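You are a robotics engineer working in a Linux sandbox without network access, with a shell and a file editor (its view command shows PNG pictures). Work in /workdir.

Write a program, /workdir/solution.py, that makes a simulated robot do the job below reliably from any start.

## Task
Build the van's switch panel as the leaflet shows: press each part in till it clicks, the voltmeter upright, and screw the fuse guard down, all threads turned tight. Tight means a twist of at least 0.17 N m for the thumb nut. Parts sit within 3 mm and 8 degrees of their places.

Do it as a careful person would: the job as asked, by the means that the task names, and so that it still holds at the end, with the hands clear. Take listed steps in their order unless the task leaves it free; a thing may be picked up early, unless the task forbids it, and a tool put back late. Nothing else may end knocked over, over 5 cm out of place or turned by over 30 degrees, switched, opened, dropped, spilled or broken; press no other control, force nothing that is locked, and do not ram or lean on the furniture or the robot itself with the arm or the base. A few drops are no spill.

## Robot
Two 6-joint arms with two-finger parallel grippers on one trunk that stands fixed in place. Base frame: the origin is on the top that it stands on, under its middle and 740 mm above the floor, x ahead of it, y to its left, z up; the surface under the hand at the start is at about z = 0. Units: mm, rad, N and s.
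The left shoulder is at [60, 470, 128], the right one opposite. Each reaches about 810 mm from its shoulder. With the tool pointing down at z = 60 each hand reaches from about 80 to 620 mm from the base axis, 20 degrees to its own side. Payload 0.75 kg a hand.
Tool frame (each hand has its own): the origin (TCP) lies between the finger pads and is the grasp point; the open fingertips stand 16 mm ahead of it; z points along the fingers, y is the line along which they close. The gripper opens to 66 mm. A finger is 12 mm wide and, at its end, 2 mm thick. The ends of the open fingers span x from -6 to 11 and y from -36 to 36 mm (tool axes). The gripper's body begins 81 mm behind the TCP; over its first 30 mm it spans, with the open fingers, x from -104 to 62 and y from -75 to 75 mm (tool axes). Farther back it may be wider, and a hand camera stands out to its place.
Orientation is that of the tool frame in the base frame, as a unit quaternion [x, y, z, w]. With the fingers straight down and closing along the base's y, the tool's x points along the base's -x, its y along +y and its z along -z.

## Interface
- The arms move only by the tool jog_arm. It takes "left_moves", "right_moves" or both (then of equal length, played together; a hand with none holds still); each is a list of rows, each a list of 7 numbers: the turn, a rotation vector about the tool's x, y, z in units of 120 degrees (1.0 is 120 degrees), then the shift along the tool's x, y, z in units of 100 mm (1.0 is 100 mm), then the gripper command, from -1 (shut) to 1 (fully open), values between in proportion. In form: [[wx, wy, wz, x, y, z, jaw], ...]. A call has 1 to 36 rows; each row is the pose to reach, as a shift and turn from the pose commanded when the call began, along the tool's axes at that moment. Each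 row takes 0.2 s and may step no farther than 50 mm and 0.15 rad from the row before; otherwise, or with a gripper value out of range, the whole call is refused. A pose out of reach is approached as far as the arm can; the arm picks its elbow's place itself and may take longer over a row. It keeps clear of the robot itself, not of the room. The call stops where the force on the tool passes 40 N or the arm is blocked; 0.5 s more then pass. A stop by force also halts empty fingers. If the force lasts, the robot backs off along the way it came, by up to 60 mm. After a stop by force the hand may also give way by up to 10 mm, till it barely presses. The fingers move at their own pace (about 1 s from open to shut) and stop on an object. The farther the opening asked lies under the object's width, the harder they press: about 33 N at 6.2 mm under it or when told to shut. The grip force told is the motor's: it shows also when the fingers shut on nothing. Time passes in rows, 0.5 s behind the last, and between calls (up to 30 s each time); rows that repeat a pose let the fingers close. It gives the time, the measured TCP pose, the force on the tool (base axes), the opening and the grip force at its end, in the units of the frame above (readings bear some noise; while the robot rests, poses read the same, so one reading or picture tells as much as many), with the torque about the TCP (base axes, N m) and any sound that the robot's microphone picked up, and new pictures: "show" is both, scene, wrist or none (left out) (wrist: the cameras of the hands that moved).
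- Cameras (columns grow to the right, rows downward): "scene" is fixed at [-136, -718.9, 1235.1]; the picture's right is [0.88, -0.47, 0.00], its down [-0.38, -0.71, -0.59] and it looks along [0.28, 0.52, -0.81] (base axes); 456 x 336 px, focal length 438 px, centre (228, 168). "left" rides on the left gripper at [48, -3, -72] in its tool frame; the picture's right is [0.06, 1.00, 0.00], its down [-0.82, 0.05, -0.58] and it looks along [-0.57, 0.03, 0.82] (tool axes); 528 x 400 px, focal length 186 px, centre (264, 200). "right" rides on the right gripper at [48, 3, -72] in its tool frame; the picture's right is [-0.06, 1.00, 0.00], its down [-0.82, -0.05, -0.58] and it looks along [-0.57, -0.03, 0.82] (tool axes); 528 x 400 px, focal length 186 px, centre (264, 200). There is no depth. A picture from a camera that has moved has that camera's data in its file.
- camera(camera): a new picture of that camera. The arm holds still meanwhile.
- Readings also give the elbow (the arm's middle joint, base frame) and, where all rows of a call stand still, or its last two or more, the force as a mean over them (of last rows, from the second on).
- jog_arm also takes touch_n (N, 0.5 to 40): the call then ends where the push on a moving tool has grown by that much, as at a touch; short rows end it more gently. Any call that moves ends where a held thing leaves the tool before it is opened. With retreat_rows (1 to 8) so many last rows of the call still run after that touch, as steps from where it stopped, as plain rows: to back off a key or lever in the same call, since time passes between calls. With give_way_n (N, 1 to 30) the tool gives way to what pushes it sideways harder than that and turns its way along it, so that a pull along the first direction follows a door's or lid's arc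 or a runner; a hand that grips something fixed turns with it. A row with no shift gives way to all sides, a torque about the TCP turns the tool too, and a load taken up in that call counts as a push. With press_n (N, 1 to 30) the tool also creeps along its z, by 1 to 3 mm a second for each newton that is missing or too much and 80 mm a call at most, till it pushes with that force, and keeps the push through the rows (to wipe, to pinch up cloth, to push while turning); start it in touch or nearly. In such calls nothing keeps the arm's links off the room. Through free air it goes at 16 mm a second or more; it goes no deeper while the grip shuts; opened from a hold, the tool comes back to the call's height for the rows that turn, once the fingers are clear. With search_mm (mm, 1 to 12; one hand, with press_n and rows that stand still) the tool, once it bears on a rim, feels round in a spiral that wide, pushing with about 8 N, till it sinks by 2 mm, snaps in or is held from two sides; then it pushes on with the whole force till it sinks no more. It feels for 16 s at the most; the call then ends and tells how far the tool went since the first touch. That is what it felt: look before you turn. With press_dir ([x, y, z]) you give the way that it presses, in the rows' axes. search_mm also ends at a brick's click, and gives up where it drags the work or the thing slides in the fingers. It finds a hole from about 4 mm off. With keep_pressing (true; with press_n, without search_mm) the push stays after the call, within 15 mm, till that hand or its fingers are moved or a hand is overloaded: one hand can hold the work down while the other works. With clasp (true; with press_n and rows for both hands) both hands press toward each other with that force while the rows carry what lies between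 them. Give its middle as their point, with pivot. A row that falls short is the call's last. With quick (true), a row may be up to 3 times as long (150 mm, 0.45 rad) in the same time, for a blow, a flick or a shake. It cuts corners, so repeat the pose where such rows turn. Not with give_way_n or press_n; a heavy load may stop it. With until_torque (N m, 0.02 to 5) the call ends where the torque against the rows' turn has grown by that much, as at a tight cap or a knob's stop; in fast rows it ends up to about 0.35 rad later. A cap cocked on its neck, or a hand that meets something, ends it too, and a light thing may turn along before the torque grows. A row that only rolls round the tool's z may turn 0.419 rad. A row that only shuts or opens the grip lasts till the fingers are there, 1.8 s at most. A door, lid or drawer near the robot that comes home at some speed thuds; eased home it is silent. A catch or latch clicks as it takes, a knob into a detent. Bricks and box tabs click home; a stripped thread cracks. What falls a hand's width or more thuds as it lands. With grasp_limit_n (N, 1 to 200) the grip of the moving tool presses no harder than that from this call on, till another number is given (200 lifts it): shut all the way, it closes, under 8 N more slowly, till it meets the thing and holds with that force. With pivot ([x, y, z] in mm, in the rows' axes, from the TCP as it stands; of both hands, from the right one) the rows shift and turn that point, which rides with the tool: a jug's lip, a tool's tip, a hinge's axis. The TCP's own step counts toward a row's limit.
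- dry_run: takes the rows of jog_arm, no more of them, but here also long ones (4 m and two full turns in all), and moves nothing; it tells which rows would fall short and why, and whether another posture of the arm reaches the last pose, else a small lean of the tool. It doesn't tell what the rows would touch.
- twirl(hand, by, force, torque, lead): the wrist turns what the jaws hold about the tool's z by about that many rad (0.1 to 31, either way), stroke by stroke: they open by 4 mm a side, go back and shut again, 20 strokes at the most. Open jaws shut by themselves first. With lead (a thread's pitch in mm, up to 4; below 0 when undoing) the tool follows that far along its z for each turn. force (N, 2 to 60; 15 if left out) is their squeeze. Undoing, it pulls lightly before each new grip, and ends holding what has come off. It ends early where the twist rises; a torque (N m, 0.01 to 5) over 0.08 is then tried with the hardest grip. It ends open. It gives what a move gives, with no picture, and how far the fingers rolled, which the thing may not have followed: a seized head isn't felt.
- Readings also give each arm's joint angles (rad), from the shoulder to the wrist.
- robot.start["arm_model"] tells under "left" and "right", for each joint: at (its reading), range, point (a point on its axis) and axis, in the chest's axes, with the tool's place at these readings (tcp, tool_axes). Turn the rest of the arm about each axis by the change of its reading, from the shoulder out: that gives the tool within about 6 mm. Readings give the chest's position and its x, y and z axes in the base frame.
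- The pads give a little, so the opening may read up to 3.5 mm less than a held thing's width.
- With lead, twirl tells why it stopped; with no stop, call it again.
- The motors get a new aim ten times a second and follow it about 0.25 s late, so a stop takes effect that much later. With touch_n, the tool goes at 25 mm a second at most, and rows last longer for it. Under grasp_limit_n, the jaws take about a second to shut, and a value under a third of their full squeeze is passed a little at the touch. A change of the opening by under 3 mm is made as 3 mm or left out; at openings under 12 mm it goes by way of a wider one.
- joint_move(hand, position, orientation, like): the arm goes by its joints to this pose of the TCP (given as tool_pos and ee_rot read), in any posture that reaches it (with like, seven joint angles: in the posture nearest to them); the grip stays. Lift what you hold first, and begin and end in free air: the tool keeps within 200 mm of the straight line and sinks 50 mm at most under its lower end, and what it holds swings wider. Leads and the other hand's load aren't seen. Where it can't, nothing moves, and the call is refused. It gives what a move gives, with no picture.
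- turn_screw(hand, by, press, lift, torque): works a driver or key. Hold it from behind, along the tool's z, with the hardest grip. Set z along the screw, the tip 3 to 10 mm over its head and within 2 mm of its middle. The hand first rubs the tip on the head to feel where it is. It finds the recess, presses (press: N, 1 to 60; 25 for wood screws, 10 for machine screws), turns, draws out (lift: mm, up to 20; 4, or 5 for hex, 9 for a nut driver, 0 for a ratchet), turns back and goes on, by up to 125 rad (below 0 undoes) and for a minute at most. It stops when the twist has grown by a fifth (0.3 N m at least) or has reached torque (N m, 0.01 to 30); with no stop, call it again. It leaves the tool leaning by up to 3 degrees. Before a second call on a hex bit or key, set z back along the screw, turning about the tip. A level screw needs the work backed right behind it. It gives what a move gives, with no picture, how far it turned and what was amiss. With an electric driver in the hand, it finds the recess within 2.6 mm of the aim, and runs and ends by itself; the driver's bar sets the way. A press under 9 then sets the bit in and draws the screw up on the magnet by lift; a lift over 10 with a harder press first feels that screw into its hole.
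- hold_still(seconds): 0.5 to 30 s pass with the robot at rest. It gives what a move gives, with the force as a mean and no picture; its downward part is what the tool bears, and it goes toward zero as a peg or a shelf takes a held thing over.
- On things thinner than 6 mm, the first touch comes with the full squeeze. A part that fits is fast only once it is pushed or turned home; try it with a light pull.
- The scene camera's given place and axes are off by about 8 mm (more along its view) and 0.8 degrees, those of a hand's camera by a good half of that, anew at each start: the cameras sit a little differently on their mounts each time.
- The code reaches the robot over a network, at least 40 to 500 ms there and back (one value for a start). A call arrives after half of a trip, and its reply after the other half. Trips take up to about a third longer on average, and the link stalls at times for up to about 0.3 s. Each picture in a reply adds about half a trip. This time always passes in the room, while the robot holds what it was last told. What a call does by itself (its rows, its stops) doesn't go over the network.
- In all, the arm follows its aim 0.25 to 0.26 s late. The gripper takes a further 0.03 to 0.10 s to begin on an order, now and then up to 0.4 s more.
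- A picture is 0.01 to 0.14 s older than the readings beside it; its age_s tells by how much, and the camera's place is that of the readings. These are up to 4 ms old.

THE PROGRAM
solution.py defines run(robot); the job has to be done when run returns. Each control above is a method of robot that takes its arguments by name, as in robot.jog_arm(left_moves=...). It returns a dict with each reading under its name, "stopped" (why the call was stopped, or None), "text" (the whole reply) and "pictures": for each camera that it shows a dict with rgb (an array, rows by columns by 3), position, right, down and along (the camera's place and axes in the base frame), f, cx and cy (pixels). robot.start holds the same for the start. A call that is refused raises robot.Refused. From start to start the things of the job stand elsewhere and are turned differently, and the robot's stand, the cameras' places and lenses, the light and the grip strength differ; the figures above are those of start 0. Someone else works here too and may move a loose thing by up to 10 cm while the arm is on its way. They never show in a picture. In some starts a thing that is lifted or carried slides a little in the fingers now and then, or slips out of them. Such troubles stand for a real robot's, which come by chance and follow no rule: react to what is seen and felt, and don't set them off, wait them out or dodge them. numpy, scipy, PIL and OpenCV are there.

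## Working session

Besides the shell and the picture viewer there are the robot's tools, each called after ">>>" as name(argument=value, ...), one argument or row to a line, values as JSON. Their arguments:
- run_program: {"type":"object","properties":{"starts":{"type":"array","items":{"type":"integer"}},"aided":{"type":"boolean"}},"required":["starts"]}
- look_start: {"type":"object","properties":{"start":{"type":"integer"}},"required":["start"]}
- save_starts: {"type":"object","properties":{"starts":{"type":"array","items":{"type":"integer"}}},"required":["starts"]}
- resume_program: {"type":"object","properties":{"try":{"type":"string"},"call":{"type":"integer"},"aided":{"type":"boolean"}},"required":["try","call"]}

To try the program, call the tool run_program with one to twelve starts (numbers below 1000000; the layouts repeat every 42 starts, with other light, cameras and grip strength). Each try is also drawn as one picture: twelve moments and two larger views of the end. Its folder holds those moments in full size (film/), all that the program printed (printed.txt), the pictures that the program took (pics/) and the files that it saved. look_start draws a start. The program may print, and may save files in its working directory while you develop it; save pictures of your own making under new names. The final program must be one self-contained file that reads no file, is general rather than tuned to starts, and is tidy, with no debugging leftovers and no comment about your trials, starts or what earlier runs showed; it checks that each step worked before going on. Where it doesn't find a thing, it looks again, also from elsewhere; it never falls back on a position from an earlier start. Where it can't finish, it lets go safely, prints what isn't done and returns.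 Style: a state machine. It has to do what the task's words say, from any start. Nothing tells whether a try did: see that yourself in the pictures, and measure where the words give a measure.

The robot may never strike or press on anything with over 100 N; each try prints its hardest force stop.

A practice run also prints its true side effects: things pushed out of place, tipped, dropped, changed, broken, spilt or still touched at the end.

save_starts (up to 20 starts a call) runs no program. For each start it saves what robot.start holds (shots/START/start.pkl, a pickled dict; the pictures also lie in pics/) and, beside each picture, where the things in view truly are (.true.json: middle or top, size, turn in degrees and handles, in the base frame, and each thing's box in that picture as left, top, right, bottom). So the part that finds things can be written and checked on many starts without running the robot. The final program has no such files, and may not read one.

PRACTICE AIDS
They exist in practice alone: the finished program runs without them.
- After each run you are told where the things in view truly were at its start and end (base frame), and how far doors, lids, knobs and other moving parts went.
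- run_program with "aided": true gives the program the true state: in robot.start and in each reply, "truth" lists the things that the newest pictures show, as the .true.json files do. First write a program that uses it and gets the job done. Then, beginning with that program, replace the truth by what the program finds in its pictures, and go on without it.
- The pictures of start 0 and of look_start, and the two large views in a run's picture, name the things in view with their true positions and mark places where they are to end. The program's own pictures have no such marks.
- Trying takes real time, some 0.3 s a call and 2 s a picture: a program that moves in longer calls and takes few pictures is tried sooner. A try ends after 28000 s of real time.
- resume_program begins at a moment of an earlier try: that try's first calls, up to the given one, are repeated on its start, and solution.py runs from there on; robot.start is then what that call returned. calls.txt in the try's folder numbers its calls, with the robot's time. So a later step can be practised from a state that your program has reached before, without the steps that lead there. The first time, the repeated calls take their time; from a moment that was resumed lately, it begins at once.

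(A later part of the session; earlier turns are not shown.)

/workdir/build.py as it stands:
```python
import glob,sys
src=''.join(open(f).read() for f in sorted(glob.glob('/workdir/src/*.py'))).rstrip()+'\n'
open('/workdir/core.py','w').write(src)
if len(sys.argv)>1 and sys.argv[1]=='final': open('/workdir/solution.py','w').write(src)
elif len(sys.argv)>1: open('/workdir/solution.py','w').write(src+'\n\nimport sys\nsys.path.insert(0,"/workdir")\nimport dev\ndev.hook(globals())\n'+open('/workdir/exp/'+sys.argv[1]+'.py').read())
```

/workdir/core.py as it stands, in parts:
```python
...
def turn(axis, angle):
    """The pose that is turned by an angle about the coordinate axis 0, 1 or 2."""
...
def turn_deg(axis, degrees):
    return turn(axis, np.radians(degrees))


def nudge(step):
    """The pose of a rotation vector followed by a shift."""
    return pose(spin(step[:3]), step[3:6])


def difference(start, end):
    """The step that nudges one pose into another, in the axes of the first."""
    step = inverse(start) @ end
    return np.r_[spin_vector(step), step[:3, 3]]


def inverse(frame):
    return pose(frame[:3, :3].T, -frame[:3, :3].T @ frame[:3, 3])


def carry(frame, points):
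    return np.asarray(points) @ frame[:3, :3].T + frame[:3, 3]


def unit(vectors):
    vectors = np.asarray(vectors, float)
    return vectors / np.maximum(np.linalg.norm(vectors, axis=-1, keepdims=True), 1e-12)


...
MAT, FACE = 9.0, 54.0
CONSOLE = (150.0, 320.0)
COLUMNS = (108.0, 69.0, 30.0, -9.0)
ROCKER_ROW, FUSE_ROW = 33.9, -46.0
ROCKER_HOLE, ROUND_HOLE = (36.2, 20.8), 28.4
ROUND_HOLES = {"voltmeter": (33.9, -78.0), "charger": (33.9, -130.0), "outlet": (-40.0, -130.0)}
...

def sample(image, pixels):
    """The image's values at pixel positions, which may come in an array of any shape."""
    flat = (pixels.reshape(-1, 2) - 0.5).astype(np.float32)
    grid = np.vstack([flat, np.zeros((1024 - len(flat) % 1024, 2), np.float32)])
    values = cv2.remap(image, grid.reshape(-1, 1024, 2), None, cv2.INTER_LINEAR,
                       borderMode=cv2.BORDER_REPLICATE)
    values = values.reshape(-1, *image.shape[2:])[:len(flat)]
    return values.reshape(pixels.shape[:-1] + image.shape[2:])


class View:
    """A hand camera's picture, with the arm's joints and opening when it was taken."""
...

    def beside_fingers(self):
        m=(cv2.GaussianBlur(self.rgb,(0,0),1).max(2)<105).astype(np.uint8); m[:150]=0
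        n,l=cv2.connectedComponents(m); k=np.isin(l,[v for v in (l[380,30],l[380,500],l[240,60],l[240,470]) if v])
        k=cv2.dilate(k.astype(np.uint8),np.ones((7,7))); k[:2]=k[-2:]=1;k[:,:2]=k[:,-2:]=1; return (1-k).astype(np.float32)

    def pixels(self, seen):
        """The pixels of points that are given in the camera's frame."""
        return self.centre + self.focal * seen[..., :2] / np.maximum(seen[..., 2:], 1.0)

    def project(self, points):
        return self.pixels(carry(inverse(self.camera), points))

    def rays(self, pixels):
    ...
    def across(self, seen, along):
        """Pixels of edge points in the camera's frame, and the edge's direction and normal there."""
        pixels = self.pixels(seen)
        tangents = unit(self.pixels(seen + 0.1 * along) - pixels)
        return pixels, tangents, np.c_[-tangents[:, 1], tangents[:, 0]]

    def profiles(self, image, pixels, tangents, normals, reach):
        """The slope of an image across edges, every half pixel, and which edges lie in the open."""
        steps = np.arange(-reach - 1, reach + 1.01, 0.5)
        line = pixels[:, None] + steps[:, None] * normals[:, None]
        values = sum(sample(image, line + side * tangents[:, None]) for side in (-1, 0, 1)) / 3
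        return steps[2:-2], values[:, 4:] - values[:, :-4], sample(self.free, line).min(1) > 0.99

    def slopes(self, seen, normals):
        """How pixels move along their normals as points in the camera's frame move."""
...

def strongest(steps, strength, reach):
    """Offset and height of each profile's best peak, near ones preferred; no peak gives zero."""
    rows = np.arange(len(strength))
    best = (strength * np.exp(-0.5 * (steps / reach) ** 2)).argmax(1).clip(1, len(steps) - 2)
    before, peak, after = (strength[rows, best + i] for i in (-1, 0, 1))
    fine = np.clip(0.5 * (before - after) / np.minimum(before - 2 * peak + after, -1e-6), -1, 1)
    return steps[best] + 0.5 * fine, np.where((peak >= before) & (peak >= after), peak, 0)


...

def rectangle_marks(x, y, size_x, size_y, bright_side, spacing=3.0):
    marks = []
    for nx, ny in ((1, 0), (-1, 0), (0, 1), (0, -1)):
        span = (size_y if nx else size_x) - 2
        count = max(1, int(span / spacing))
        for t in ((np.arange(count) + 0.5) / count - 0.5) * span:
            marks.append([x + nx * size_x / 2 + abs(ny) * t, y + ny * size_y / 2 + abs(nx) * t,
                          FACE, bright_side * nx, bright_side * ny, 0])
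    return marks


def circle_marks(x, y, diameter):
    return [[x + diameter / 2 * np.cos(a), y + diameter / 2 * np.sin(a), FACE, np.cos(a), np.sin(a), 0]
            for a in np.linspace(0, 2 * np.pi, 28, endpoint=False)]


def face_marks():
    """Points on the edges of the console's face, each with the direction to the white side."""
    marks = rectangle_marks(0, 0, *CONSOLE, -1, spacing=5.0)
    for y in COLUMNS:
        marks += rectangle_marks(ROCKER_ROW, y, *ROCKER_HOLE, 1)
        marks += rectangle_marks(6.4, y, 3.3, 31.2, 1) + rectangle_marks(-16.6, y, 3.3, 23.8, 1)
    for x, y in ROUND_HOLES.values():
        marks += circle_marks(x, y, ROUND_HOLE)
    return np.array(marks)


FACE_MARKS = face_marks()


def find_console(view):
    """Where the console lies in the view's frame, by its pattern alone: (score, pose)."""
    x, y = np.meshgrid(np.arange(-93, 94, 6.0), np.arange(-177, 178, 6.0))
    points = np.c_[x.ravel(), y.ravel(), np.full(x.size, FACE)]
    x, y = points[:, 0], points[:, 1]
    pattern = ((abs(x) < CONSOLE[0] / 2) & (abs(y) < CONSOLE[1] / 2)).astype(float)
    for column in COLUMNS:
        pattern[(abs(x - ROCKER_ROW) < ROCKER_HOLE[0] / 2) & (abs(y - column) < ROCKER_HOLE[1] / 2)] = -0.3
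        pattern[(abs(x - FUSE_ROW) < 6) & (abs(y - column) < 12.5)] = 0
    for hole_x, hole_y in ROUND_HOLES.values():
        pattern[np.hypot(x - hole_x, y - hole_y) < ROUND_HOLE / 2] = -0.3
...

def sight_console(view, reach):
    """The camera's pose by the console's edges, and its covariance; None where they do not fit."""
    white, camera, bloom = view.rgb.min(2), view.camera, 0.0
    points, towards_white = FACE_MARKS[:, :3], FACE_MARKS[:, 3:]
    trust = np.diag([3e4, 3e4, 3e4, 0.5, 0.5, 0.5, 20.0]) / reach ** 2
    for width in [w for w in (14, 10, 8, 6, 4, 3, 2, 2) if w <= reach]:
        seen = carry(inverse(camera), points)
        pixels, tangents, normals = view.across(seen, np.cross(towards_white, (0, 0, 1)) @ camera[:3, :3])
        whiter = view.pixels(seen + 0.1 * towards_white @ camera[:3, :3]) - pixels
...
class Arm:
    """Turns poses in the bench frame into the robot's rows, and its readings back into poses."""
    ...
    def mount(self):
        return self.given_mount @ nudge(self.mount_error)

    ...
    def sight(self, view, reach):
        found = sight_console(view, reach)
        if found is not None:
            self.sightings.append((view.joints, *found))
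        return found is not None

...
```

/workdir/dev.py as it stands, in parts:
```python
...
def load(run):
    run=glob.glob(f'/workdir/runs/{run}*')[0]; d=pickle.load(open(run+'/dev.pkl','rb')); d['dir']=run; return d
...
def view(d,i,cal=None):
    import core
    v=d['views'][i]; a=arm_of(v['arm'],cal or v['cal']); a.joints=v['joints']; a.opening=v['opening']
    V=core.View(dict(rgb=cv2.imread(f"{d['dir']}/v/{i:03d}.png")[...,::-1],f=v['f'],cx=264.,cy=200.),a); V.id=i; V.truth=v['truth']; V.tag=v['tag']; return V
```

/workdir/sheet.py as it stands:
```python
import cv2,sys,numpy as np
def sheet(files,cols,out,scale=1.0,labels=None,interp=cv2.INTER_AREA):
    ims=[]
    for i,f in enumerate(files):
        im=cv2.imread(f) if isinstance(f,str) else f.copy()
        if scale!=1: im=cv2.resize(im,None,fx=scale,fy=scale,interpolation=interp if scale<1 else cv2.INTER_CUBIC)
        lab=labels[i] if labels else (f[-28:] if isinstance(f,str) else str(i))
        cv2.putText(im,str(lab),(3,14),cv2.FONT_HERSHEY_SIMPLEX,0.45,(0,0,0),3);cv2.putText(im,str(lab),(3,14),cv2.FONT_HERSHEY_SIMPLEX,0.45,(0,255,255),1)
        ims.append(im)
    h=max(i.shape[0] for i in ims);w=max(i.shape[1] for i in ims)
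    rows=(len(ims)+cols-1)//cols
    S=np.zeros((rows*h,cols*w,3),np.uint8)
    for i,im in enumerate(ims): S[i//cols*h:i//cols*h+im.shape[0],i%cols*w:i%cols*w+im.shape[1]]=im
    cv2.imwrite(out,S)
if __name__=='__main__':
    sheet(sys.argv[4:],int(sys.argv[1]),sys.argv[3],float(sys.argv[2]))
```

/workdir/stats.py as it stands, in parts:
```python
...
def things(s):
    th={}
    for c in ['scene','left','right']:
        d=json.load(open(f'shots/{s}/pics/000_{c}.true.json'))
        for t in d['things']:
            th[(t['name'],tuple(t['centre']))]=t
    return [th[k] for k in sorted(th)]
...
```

View /workdir/view/a.png

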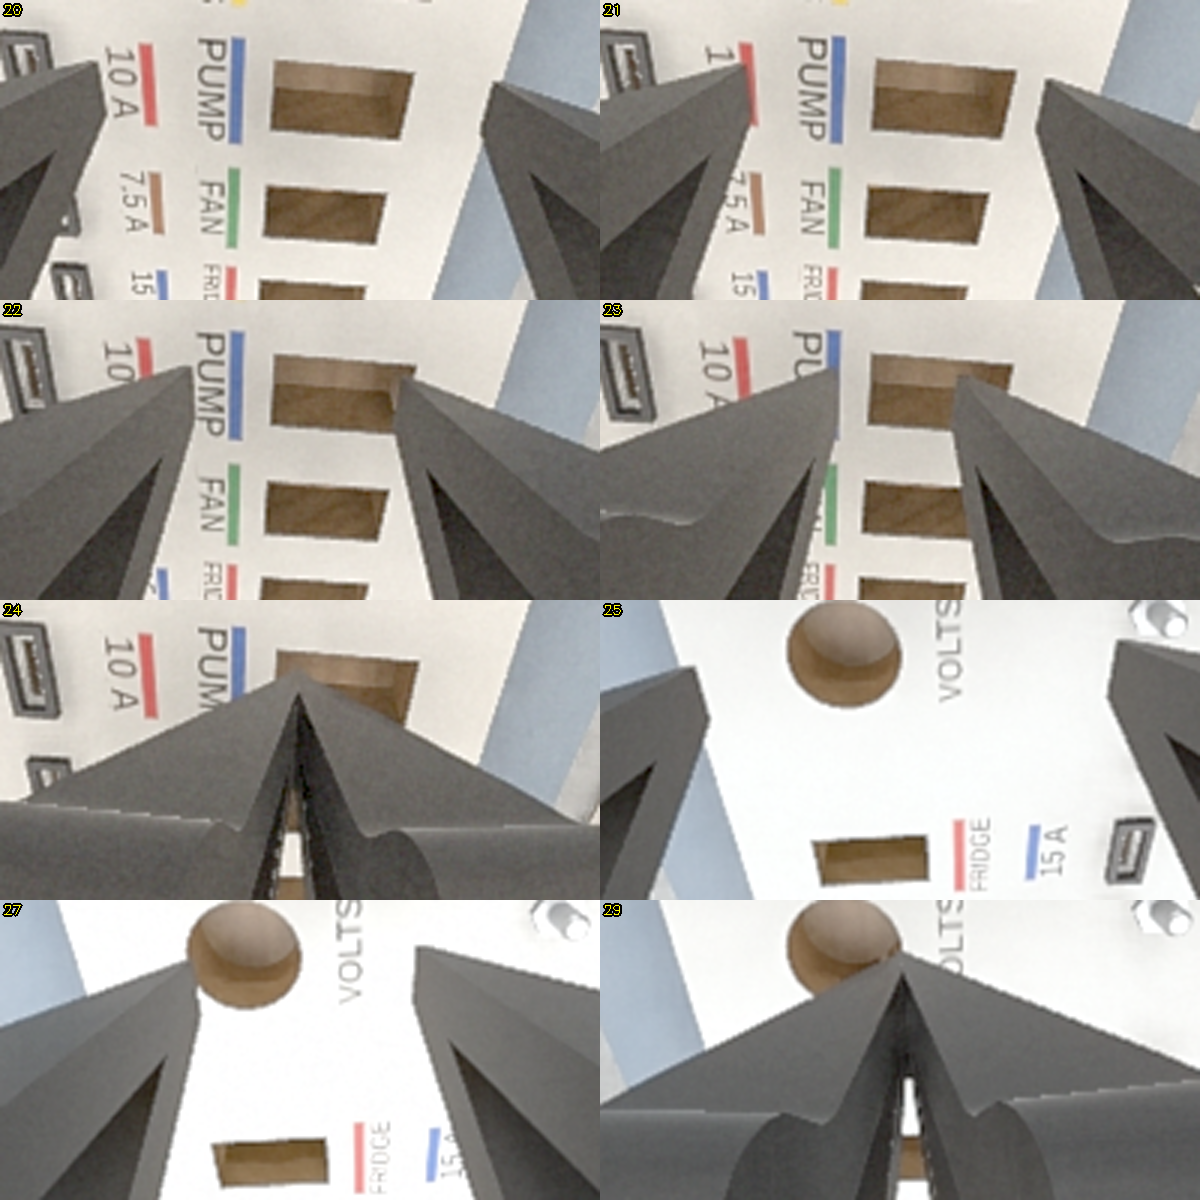

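View /workdir/view/b.png

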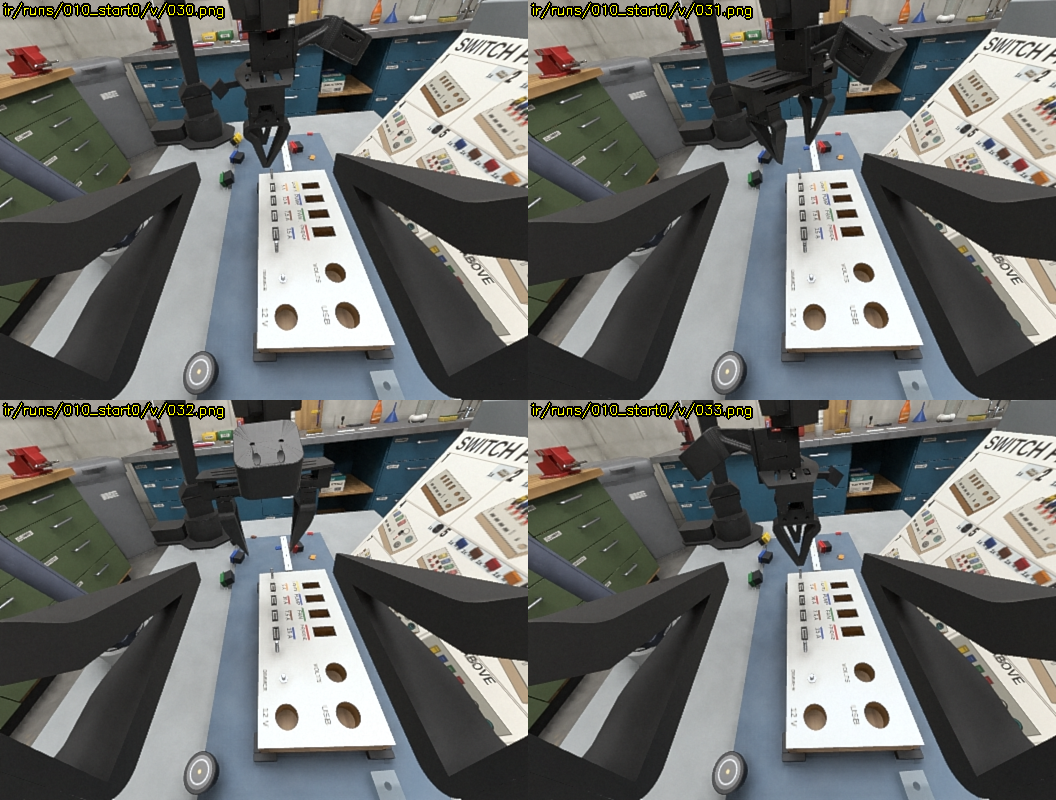

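```bash
cd /workdir && cat > fing.py <<'E'
import dev,cv2,numpy as np
from core import *
d=dev.load('010')
Vs=[dev.view(d,i,d['cal'][d['views'][i]['arm']]) for i in (20,21,22,23,25,26,27,28)]
for n in('left','right'): print(n,np.degrees(d['cal'][n][0]),np.degrees(d['cal'][n][1][:3]),d['cal'][n][1][3:])
# manual corners
man={20:[(96,62),(105,113),(497,83),(482,130)],22:[(190,66),(195,115),(403,76),(395,125)],25:[(94,66),(109,119),(517,41),(508,96)],27:[(188,62),(200,113),(418,46),(413,100)]}
def res(x):
    r=[]
    for V in Vs:
        if V.id not in man: continue
        M=turn(2,x[6 if V.arm.name=='left' else 7])@V.arm.mount()
        for k,p in enumerate(man[V.id]):
            s=-1 if k<2 else 1; P=x[:3] if k%2==0 else x[3:6]
            r+=list(V.pixels(carry(inverse(M),[P[0],s*(P[1]+V.opening/2),P[2]]))-(np.array(p)/3+[164,140]))
    return r
o=least_squares(res,[7,1,15,-3,0,15,0,0]); print(o.x[:6],np.degrees(o.x[6:]),o.fun)
x=o.x
ims=[]
for V in Vs:
    M=turn(2,x[6 if V.arm.name=='left' else 7])@V.arm.mount()
    V.M=M
    im=(255*(V.rgb/255.)**.6).astype(np.uint8)[...,::-1].copy(); ims.append(im)
import pickle; pickle.dump(x,open('/tmp/x.pkl','wb'))
# edge lines: fit the image line of outer and inner silhouette in each view, then intersect planes
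for name,rows,cols in(('outer',None,None),('inner',None,None)):
    planes=[]
    for V in Vs:
        g=V.rgb.mean(2)
        for s in(-1,1):
            B=V.pixels(carry(inverse(V.M),[x[0],s*(x[1]+V.opening/2),x[2]])); C=V.pixels(carry(inverse(V.M),[x[3],s*(x[4]+V.opening/2),x[5]]))
            pts=[]
            if name=='outer':
                for t in range(4,60,2):
                    c=B[0]+s*t; ys=np.arange(B[1]-8,B[1]+t*.6+8,.25); v=sample(g,np.c_[np.full(len(ys),c),ys]); dv=v[:-4]-v[4:]; dv[v[4:]>110]*=.3; i=dv.argmax()
                    if dv[i]>25: pts.append((c,ys[i+2]))
            else:
                for t in range(4,70,2):
                    r=C[1]+t; xs=C[0]+s*np.arange(-8,t*.6+8,.25); v=sample(g,np.c_[xs,np.full(len(xs),r)]); dv=v[:-4]-v[4:]; dv[v[4:]>90]*=.3; i=dv.argmax()
                    if dv[i]>25: pts.append((xs[i+2],r))
            pts=np.array(pts,np.float32); l=cv2.fitLine(pts,cv2.DIST_WELSCH,.5,.01,.01).ravel(); e=(pts-l[2:])@[-l[1],l[0]]
            a,b=[np.r_[(l[2:]+t*l[:2]-V.centre)/V.focal,1] for t in(0,20)]
            n=unit(V.M[:3,:3]@np.cross(a,b)); eye=V.M[:3,3].copy(); n[1]*=s; eye[1]=eye[1]*s-V.opening/2
            planes.append((n,n@eye,V.id,s,np.median(abs(e))))
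    N=np.array([p[0] for p in planes]); D=np.array([p[1] for p in planes])
    for z in(15,5,-5,-15,-25,-35):
        o=least_squares(lambda u:N@[u[0],u[1],z]-D,[0,0],loss='soft_l1',f_scale=.1); print(name,z,o.x,o.fun)
E
python3 fing.py
```

```text
left [-0.16 -0.16 -0.06  0.78 -0.66  0.  ] [ 0.36  1.14 -1.39] [0.35 0.69 2.2 ]
right [ 0.06  0.14 -0.02 -0.66  0.41  0.  ] [-0.01 -0.4   0.63] [-0.78  2.24  7.31]
[ 8.17  0.5  16.38 -0.76  0.1  15.56] [ 2.26 -0.41] [ 0.16 -0.13  0.12 -0.36 -0.71 -0.53 -0.25 -0.14 -0.09  0.08 -0.22  0.37  0.57  0.31  0.01  0.18 -0.79  0.37 -0.52 -0.12 -0.24 -0.07 -0.42 -0.23 -0.26 -0.27 -0.48  0.11 -0.55  0.32 -0.42  0.29]
outer 15 [8.11 3.69] [ 0.02 -0.02 -0.03 -0.07 -0.16 -0.13  0.01  2.02  0.19  0.19  0.04  0.13 -0.2  -0.   -0.35  0.03]
outer 5 [10.33  7.43] [-0.04 -0.03 -0.05 -0.02 -0.09 -0.08 -0.02  1.29  0.15  0.13  0.05  0.09 -0.11  0.01 -0.22  0.06]
outer -5 [12.52 11.29] [-0.1  -0.05 -0.09  0.03 -0.03 -0.05 -0.07  0.53  0.11  0.06  0.06  0.04 -0.03  0.01 -0.1   0.07]
outer -15 [15.01 14.2 ] [-0.17 -0.1  -0.1   0.07  0.08  0.02 -0.01 -0.07  0.01 -0.05  0.03 -0.02  0.03  0.03  0.05  0.15]
outer -25 [17.29 17.73] [-0.24 -0.12 -0.12  0.13  0.17  0.07 -0.02 -0.77 -0.04 -0.13  0.04 -0.07  0.11  0.05  0.18  0.18]
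outer -35 [19.52 21.46] [-0.29 -0.14 -0.14  0.19  0.24  0.12 -0.05 -1.49 -0.08 -0.19  0.05 -0.11  0.2   0.07  0.32  0.21]
inner 15 [-2.43  0.34] [-0.03 -0.04  0.02  0.05 -0.2  -0.1  -0.47  0.07 -0.22  0.4   0.03  0.4  -0.08  0.39 -0.08  0.41]
inner 5 [-6.06  1.33] [-0.04  0.02 -0.05  0.08 -0.21 -0.05 -0.38  0.09 -0.16  0.39 -0.05  0.36 -0.06  0.37 -0.05  0.39]
inner -5 [-9.69  2.34] [-0.07  0.07 -0.14  0.09 -0.23 -0.01 -0.3   0.1  -0.11  0.37 -0.14  0.31 -0.06  0.33 -0.04  0.36]
inner -15 [-13.28   3.34] [-0.1   0.1  -0.24  0.09 -0.26  0.01 -0.23  0.1  -0.08  0.33 -0.24  0.24 -0.08  0.28 -0.03  0.32]
inner -25 [-16.86   4.35] [-0.15  0.13 -0.35  0.09 -0.3   0.03 -0.16  0.1  -0.06  0.29 -0.35  0.17 -0.09  0.22 -0.03  0.27]
inner -35 [-20.44   5.36] [-0.2   0.15 -0.45  0.08 -0.33  0.04 -0.09  0.1  -0.04  0.25 -0.47  0.09 -0.11  0.17 -0.04  0.23]
```

```bash
cd /workdir && python3 -c "
import cv2,numpy as np
from sheet import sheet
ims=[];lab=[]
for s in range(1,13):
  for c in('left','right'):
    ims.append(cv2.imread(f'shots/{s}/pics/000_{c}.png')[:210,60:468]); lab.append(f'{s}{c[0]}')
sheet(ims,3,'view/a.png',1,lab)
"
```

```text
(no output)
```

View /workdir/view/a.png

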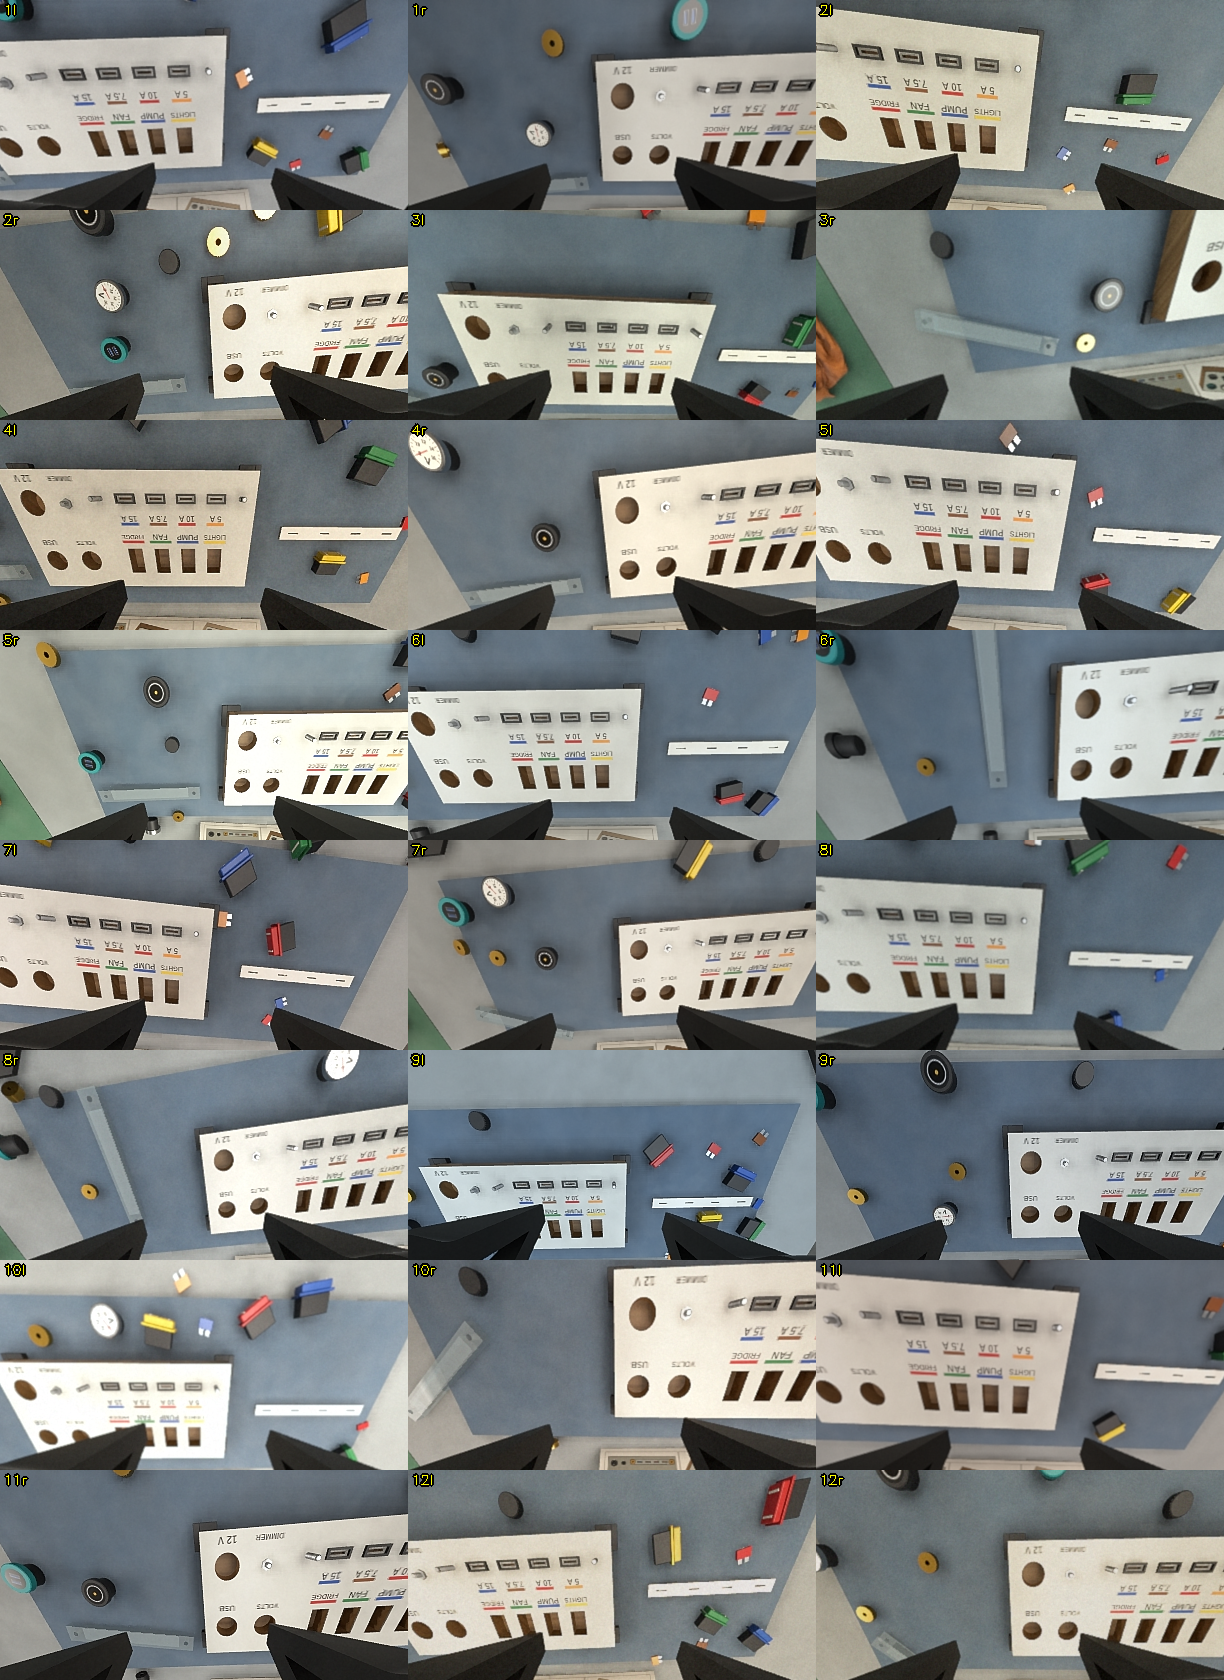

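```bash
cd /workdir
python3 - <<'E'
import re
s=open('src/c_view.py').read()
old=s[s.index("    def beside_fingers"):s.index("    def pixels")]
new='''    def beside_fingers(self):
        """One where the picture shows the room, zero where it shows the hand."""
        to_camera, (rows, columns) = inverse(self.arm.mount()), self.rgb.shape[:2]
        free = np.zeros((rows, columns), np.uint8)
        free[1:-1, 1:-1] = 1
        for side, border in ((-1, -columns), (1, 2 * columns)):
            outline = self.pixels(carry(to_camera, (FINGER_OUTLINE + (0, self.opening / 2, 0)) * (1, side, 1)))
            outline = np.vstack([outline, (outline[-1, 0], rows), (border, rows), (border, outline[0, 1])])
            cv2.fillPoly(free, [np.round((outline - 0.5) * 16).astype(np.int32)], 0, shift=4)
        return cv2.erode(free, np.ones((3, 3))).astype(np.float32)

'''
s=s.replace(old,new)
s=s.replace('''def sample(image''','''FINGER_OUTLINE = np.array([(19.6, 21.4, -35), (8.1, 3.3, 15), (8.2, 0.5, 16.4), (-2.0, 0.1, 15.6),
                           (-20.4, 5.0, -35), (-24, 3, -55)])


def sample(image''',1)
s=s.replace('''    def profiles(self, image, pixels, tangents, normals, reach):
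        """The slope of an image across edges, every half pixel, and which edges lie in the open."""
        steps = np.arange(-reach - 1, reach + 1.01, 0.5)
        line = pixels[:, None] + steps[:, None] * normals[:, None]
        values = sum(sample(image, line + side * tangents[:, None]) for side in (-1, 0, 1)) / 3
        return steps[2:-2], values[:, 4:] - values[:, :-4], sample(self.free, line).min(1) > 0.99

''','')
s=s.replace('''def strongest(''','''def profiles(image, pixels, tangents, normals, reach):
    """Offsets across edges, every half pixel, and the image's values a pixel before and after each."""
    steps = np.arange(-reach - 1, reach + 1.01, 0.5)
    line = pixels[:, None] + steps[:, None] * normals[:, None]
    values = sum(sample(image, line + side * tangents[:, None]) for side in (-1, 0, 1)) / 3
    return steps[2:-2], values[:, :-4], values[:, 4:]


def strongest(''')
old=s[s.index("def rectangle_marks"):s.index("def find_console")]
new='''def rectangle_marks(x, y, size_x, size_y, bright_side, spacing=3.0):
    marks = []
    for nx, ny in ((1, 0), (-1, 0), (0, 1), (0, -1)):
        span = (size_y if nx else size_x) - 2
        count = max(1, int(span / spacing))
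        for t in ((np.arange(count) + 0.5) / count - 0.5) * span:
            marks.append([(x + nx * size_x / 2 + abs(ny) * t, y + ny * size_y / 2 + abs(nx) * t, FACE),
                          (ny, nx, 0), (bright_side * nx, bright_side * ny, 0)])
    return marks


def circle_marks(x, y, diameter):
    angles = np.linspace(0, 2 * np.pi, 28, endpoint=False)
    return [[(x + diameter / 2 * c, y + diameter / 2 * s, FACE), (-s, c, 0), (c, s, 0)]
            for c, s in zip(np.cos(angles), np.sin(angles))]


def face_marks():
    """Points on the edges of the console's face, each with its edge's direction and its white side."""
    marks = rectangle_marks(0, 0, *CONSOLE, -1, spacing=5.0)
    for y in COLUMNS:
        marks += rectangle_marks(ROCKER_ROW, y, *ROCKER_HOLE, 1)
        marks += rectangle_marks(6.4, y, 3.3, 31.2, 1) + rectangle_marks(-16.6, y, 3.3, 23.8, 1)
    for x, y in ROUND_HOLES.values():
        marks += circle_marks(x, y, ROUND_HOLE)
    return np.array(marks)


def finger_marks(opening):
    """Points on the fingers' outlines in the tool's frame, in the same form."""
    marks = []
    for tip, root, bright in ((1, 0, (1, 0, 0)), (3, 4, (0, -1, 0))):
        start, along = FINGER_OUTLINE[tip] + (0, opening / 2, 0), FINGER_OUTLINE[root] - FINGER_OUTLINE[tip]
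        marks += [[start + t * along, unit(along), bright] for t in np.linspace(0.05, 0.6, 24)]
    return np.vstack([marks, np.multiply(marks, (1, -1, 1))])


FACE_MARKS = face_marks()


'''
s=s.replace(old,new)
old=s[s.index("def sight_console"):]
new='''def sight_marks(view, marks, camera, free, reach):
    """The camera's pose by known dark-to-light edges, and its covariance; None if they do not fit."""
    white, bloom = view.rgb.min(2), 0.0
    points, along, bright = marks.transpose(1, 0, 2)
    trust = np.diag([3e4, 3e4, 3e4, 0.5, 0.5, 0.5, 20.0]) / reach ** 2
    for width in [w for w in (14, 10, 8, 6, 4, 3, 2, 2) if w <= reach]:
        seen = carry(inverse(camera), points)
        pixels, tangents, normals = view.across(seen, along @ camera[:3, :3])
        whiter = view.pixels(seen + 0.1 * bright @ camera[:3, :3]) - pixels
        normals *= np.sign((whiter * normals).sum(1, keepdims=True))
        steps, before, after = profiles(white, pixels, tangents, normals, width)
        offsets, strength = strongest(steps, after - before, width)
        good = (profiles(free, pixels, tangents, normals, width + 1)[1].min(1) > 0.99) & (strength > 25)
        good &= seen[:, 2] > 20
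        if good.sum() < 40:
            return None
        found, normals = (pixels + offsets[:, None] * normals)[good], normals[good]
        for _ in range(4):
            seen = carry(inverse(camera), points[good])
            errors = ((found - view.pixels(seen)) * normals).sum(1) - bloom
            slopes = view.slopes(seen, normals)
            jacobian = np.c_[np.cross(slopes, seen), -slopes, np.ones(len(seen))]
            weights = 1 / (1 + (5 * errors / width) ** 2) ** 2
            normal = jacobian.T @ (jacobian * weights[:, None]) + trust
            step = np.linalg.solve(normal, jacobian.T @ (weights * errors))
            camera, bloom = camera @ nudge(step), bloom + step[6]
    fitting = int((abs(errors) < 0.7).sum())
    if fitting < 50 or fitting < 0.6 * len(errors):
        return None
    return camera, np.linalg.inv(normal)[:6, :6]


'''
s=s.replace(old,new)
open('src/c_view.py','w').write(s)
s=open('src/f_arm.py').read()
s=s.replace("found = sight_console(view, reach)","found = sight_marks(view, FACE_MARKS, view.camera, view.free, reach)")
open('src/f_arm.py','w').write(s)
E
python3 build.py; cat > t1.py <<'E'
import dev,cv2,numpy as np
from core import *
from sheet import sheet
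d=dev.load('010')
for i in list(range(0,24))+[25,26,27,28]:
    V=dev.view(d,i,d['cal'][d['views'][i]['arm']]); M=V.arm.mount()
    r=sight_marks(V,finger_marks(V.opening),M,np.ones_like(V.free),8)
    if r is None: print(i,None); continue
    e=difference(np.eye(4),M@inverse(r[0])); print(i,V.arm.name,V.opening,np.degrees(e[:3]),e[3:])
E
python3 t1.py
```

```text
0 None
1 left 65.9 [ 0.5   0.05 -2.05] [ 0.83  0.14 -4.1 ]
2 None
3 None
4 None
5 left 65.9 [ 0.64  0.13 -1.95] [ 0.56  0.29 -2.51]
6 left 65.9 [ 0.13 -0.   -2.33] [ 0.99 -0.03 -5.  ]
7 None
8 None
9 None
10 None
11 None
12 right 65.9 [-0.14  0.11  0.44] [ 0.97  0.29 -4.74]
13 right 65.9 [-0.    0.06  0.47] [ 1.    0.27 -4.76]
14 right 65.9 [-0.12  0.09  0.4 ] [ 0.96  0.21 -4.55]
15 right 65.9 [-0.46  0.46  0.28] [ 0.61  0.11 -2.2 ]
16 right 65.9 [0.19 0.01 0.62] [ 0.88  0.38 -4.23]
17 right 65.9 [-0.24  0.18  0.38] [ 0.96  0.23 -4.5 ]
18 None
19 None
20 None
21 None
22 None
23 left 20.0 [ 0.35 -0.55 -1.76] [ 2.89 -0.05 -8.76]
25 None
26 right 50.0 [0.02 0.2  0.53] [ 0.7   0.3  -2.48]
27 right 35.1 [-0.18 -0.2   0.33] [ 1.27  0.27 -4.57]
28 right 20.0 [-0.31 -0.42  0.05] [ 3.13  0.33 -9.71]
```

```bash
cd /workdir && cat > t1.py <<'E'
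import dev,cv2,numpy as np
from core import *
from sheet import sheet
d=dev.load('010'); ims=[]
for i in (2,12,22,28):
    V=dev.view(d,i,d['cal'][d['views'][i]['arm']]); M=turn_deg(2,2.2 if V.arm.name=='left' else -.42)@V.arm.mount(); V.arm.given_mount=M@inverse(nudge(V.arm.mount_error)); V.free=V.beside_fingers()
    im=(255*(V.rgb/255.)**.55)[...,::-1].copy(); im[...,2]+=40*(1-V.free); im=cv2.resize(im.clip(0,255).astype(np.uint8)[140:340,114:414],None,fx=2,fy=2,interpolation=cv2.INTER_CUBIC)
    for p in V.pixels(carry(inverse(M),finger_marks(V.opening)[:,0])): cv2.circle(im,tuple(np.round(((p-[114,140])*2-.5)*16).astype(int)),10,(0,255,0),-1,cv2.LINE_AA,4)
    ims.append(im)
sheet(ims,2,'view/a.png')
E
python3 t1.py
```

```text
(no output)
```

View /workdir/view/a.png

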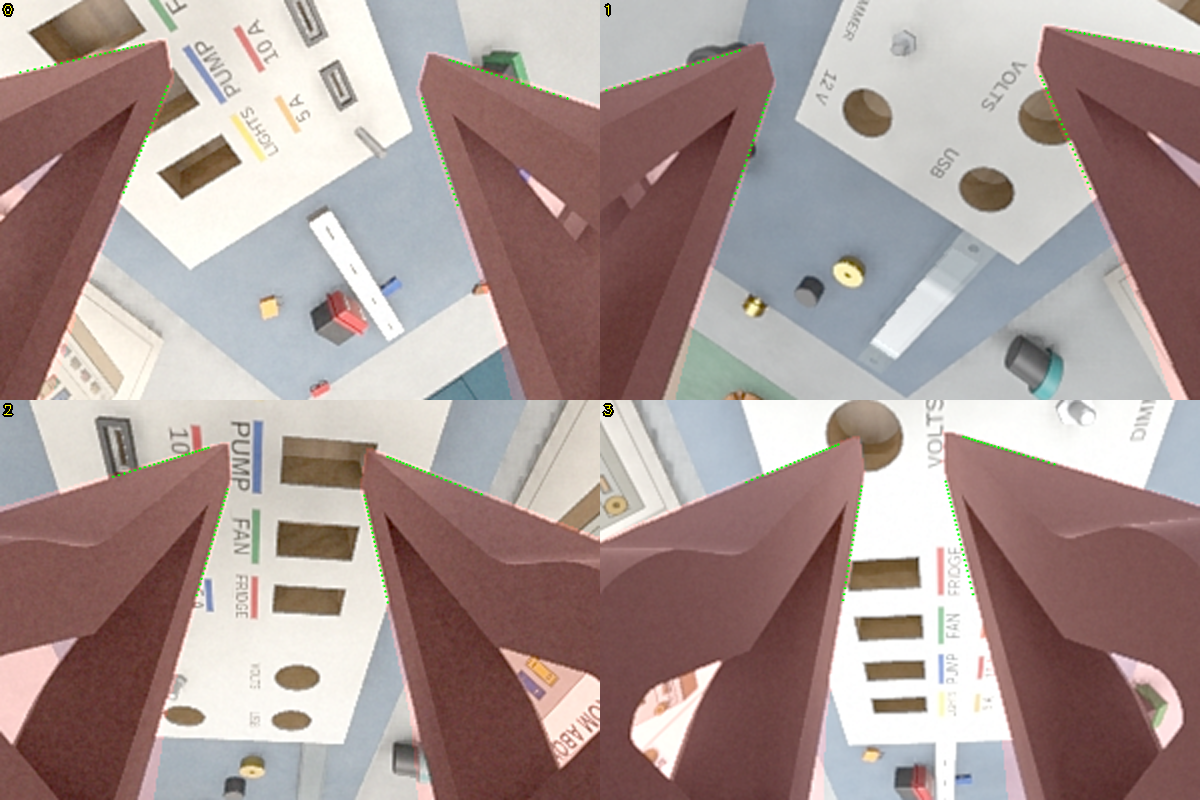

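```bash
cd /workdir && python3 - <<'E'
s=open('src/c_view.py').read()
old=s[s.index("    for tip, root, bright in"):s.index("    return np.vstack([marks, np.multiply")]
new='''    for tip, root, bright, parts in ((1, 0, (1, 0, 0), np.linspace(0.05, 0.5, 20)),
                                     (2, 3, (0, -1, 0), np.linspace(0.2, 0.7, 6)),
                                     (3, 4, (0, -1, 0), np.linspace(0.05, 0.5, 20))):
        start, along = FINGER_OUTLINE[tip] + (0, opening / 2, 0), FINGER_OUTLINE[root] - FINGER_OUTLINE[tip]
        marks += [[start + t * along, unit(along), bright] for t in parts]
'''
s=s.replace(old,new); open('src/c_view.py','w').write(s)
E
python3 build.py; cat > t1.py <<'E'
import dev,cv2,numpy as np
from core import *
from sheet import sheet
d=dev.load('010'); ims=[]
for ids in (range(10),range(10,20)):
    Vs=[dev.view(d,i,d['cal'][d['views'][i]['arm']]) for i in ids]; V=Vs[0]; V.rgb=np.mean([v.rgb for v in Vs],0); M=V.arm.mount()
    r=sight_marks(V,finger_marks(V.opening),M,np.ones_like(V.free),8)
    if r is not None: e=difference(np.eye(4),M@inverse(r[0])); print(V.arm.name,V.opening,np.degrees(e[:3]),e[3:]); M=r[0]
    im=cv2.resize((255*(V.rgb/255.)**.7)[...,::-1].astype(np.uint8)[140:250,114:414],None,fx=4,fy=4,interpolation=cv2.INTER_CUBIC)
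    for p in V.pixels(carry(inverse(M),finger_marks(V.opening)[:,0])): cv2.circle(im,tuple(np.round(((p-[114,140])*4-.5)*16).astype(int)),14,(0,255,0),-1,cv2.LINE_AA,4)
    ims.append(im)
sheet(ims,1,'view/a.png')
E
python3 t1.py
```

```text
left 65.9 [ 0.37  0.63 -2.14] [-0.22  0.19  2.25]
right 65.9 [0.24 0.65 0.65] [-0.05  0.38  2.03]
```

View /workdir/view/a.png

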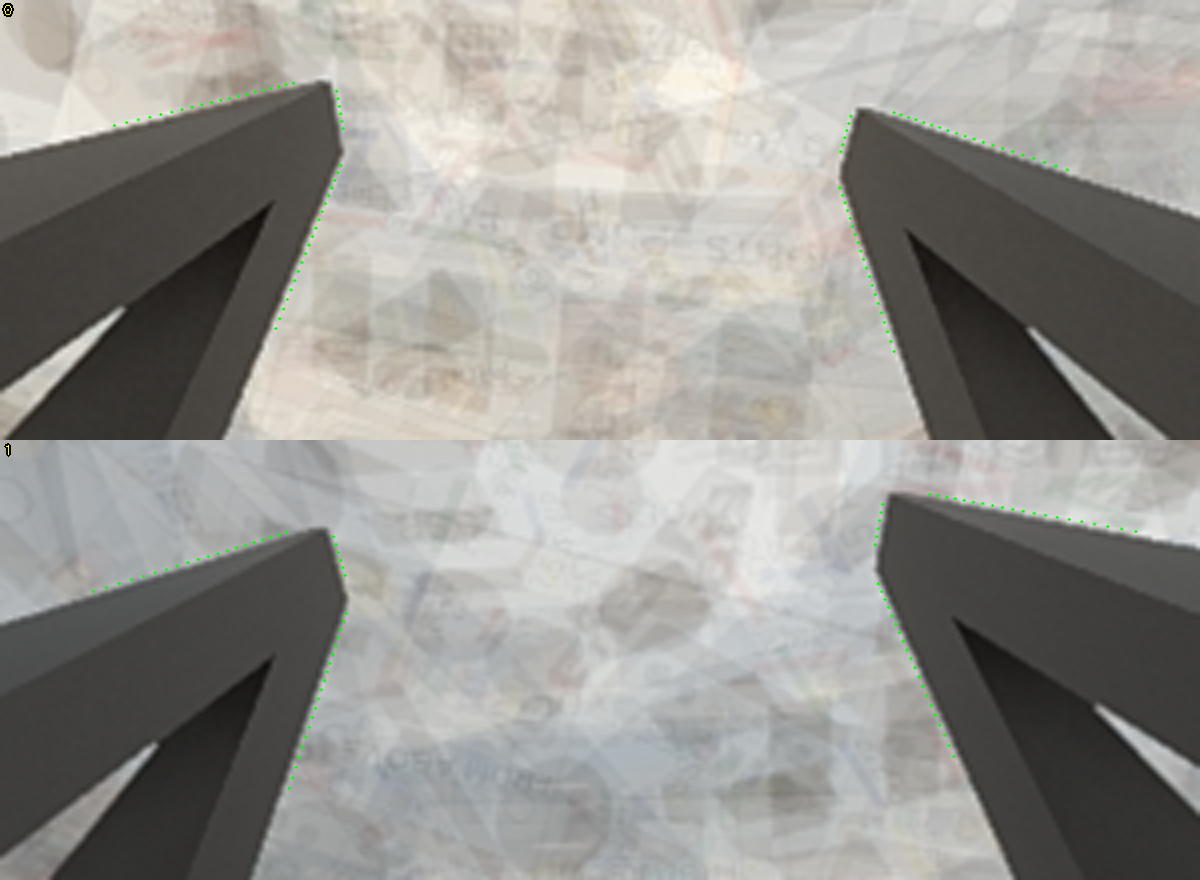

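```bash
cd /workdir && cat > t2.py <<'E'
import dev,cv2,numpy as np,pickle,stats
from core import *
from sheet import sheet
out={}
for s in range(42):
    class R: start=pickle.load(open(f'shots/{s}/start.pkl','rb'))
    cy=[t['centre'][1] for t in stats.things(s) if t['name']=='switch console'][0]
    for n in('left','right'):
        a=Arm(R,n); a.base=np.array([-340.,-cy,0]); V=View(R.start['pictures'][n],a)
        sc,T=find_console(V); V.camera=inverse(T)@V.camera; r=sight_marks(V,FACE_MARKS,V.camera,V.free,14)
        if r is not None: out[s,n]=(r[0],V.rgb,V.free,cy)
print(len(out)); pickle.dump(out,open('/tmp/sv.pkl','wb'))
E
time python3 t2.py; cat > t3.py <<'E'
import pickle,numpy as np,cv2
from core import *
from sheet import sheet
out=pickle.load(open('/tmp/sv.pkl','rb'))
def rect(cam,rgb,free,z,x0,x1,y0,y1,st):
    X,Y=np.meshgrid(np.arange(x1,x0,-st),np.arange(y1,y0,-st),indexing='ij'); P=carry(inverse(cam),np.stack([X,Y,0*X+z],-1)); px=np.array([264,200])+186.3*P[...,:2]/np.maximum(P[...,2:],1)
    return sample(rgb,px),sample(free,px)
ims=[];lab=[]
for s in range(24):
    acc=0;w=0
    for n in('left','right'):
        if (s,n) in out:
            im,f=rect(*out[s,n][:3],0,60,260,-450,450,2.25); f=f*(1 if n=='left' else .02); acc=acc+im*f[...,None]; w=w+f[...,None]; cy=out[s,n][3]
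    if np.ndim(w): 
        im=(acc/(w+1e-6)).astype(np.uint8)[...,::-1].copy(); im[int(110/2.25),::4]=(0,0,255); im[::4,200]=(0,0,255); ims.append(im); lab.append((s,cy))
sheet(ims,3,'view/a.png',1,lab)
E
python3 t3.py
```

```text
Traceback (most recent call last):
  File "/workdir/t2.py", line 7, in <module>
    cy=[t['centre'][1] for t in stats.things(s) if t['name']=='switch console'][0]
       ~~~~~~~~~~~~~~~~~~~~~~~~~~~~~~~~~~~~~~~~~~~~~~~~~~~~~~~~~~~~~~~~~~~~~~~~^^^
IndexError: list index out of range

real	0m18.438s
user	0m18.715s
sys	0m1.565s
Traceback (most recent call last):
  File "/workdir/t3.py", line 4, in <module>
    out=pickle.load(open('/tmp/sv.pkl','rb'))
                    ~~~~^^^^^^^^^^^^^^^^^^^^
FileNotFoundError: [Errno 2] No such file or directory: '/tmp/sv.pkl'
```

View /workdir/view/a.png

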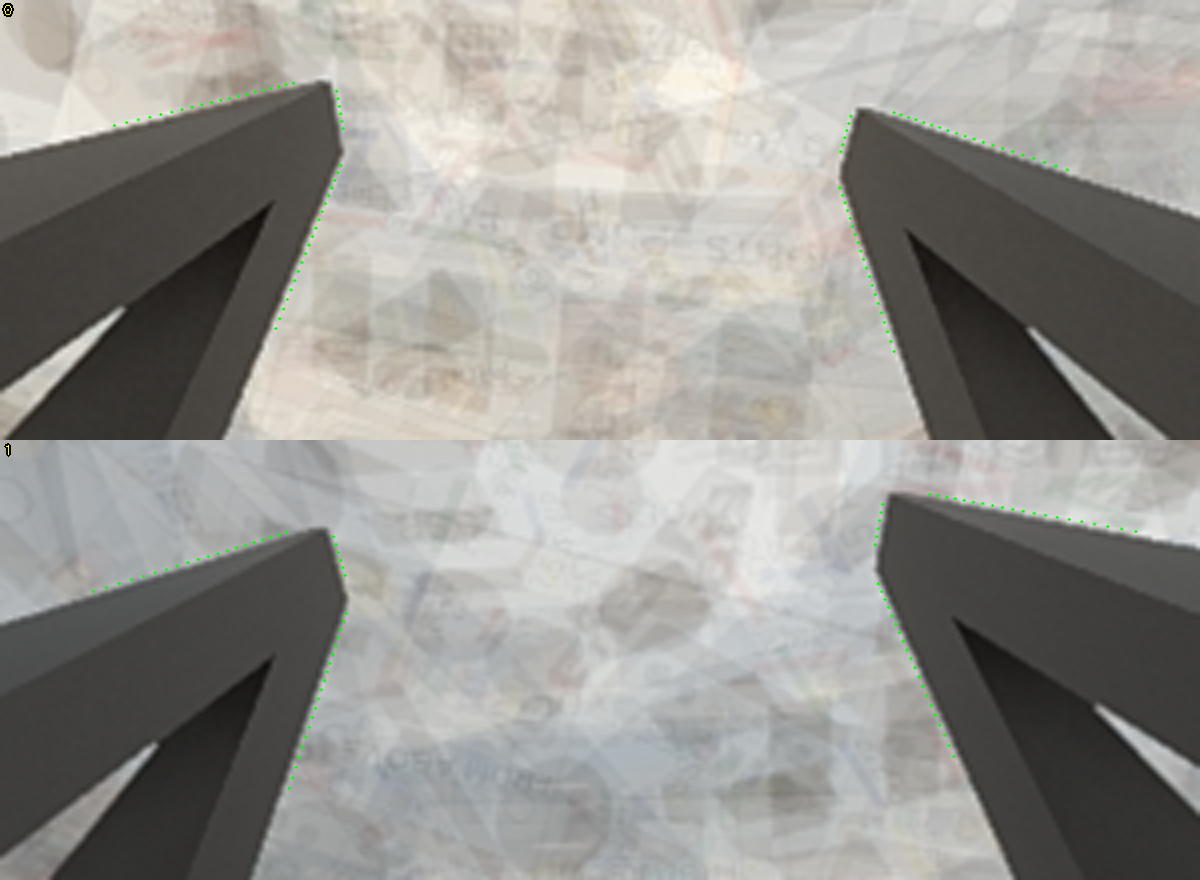

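```bash
cd /workdir && sed -i "s/cy=\[t\['centre'\]\[1\] for t in stats.things(s) if t\['name'\]=='switch console'\]\[0\]/cy=([t['centre'][1] for t in stats.things(s) if t['name']=='switch console']+[-21])[0]/" t2.py && python3 t2.py && python3 t3.py
```

```text
78
```

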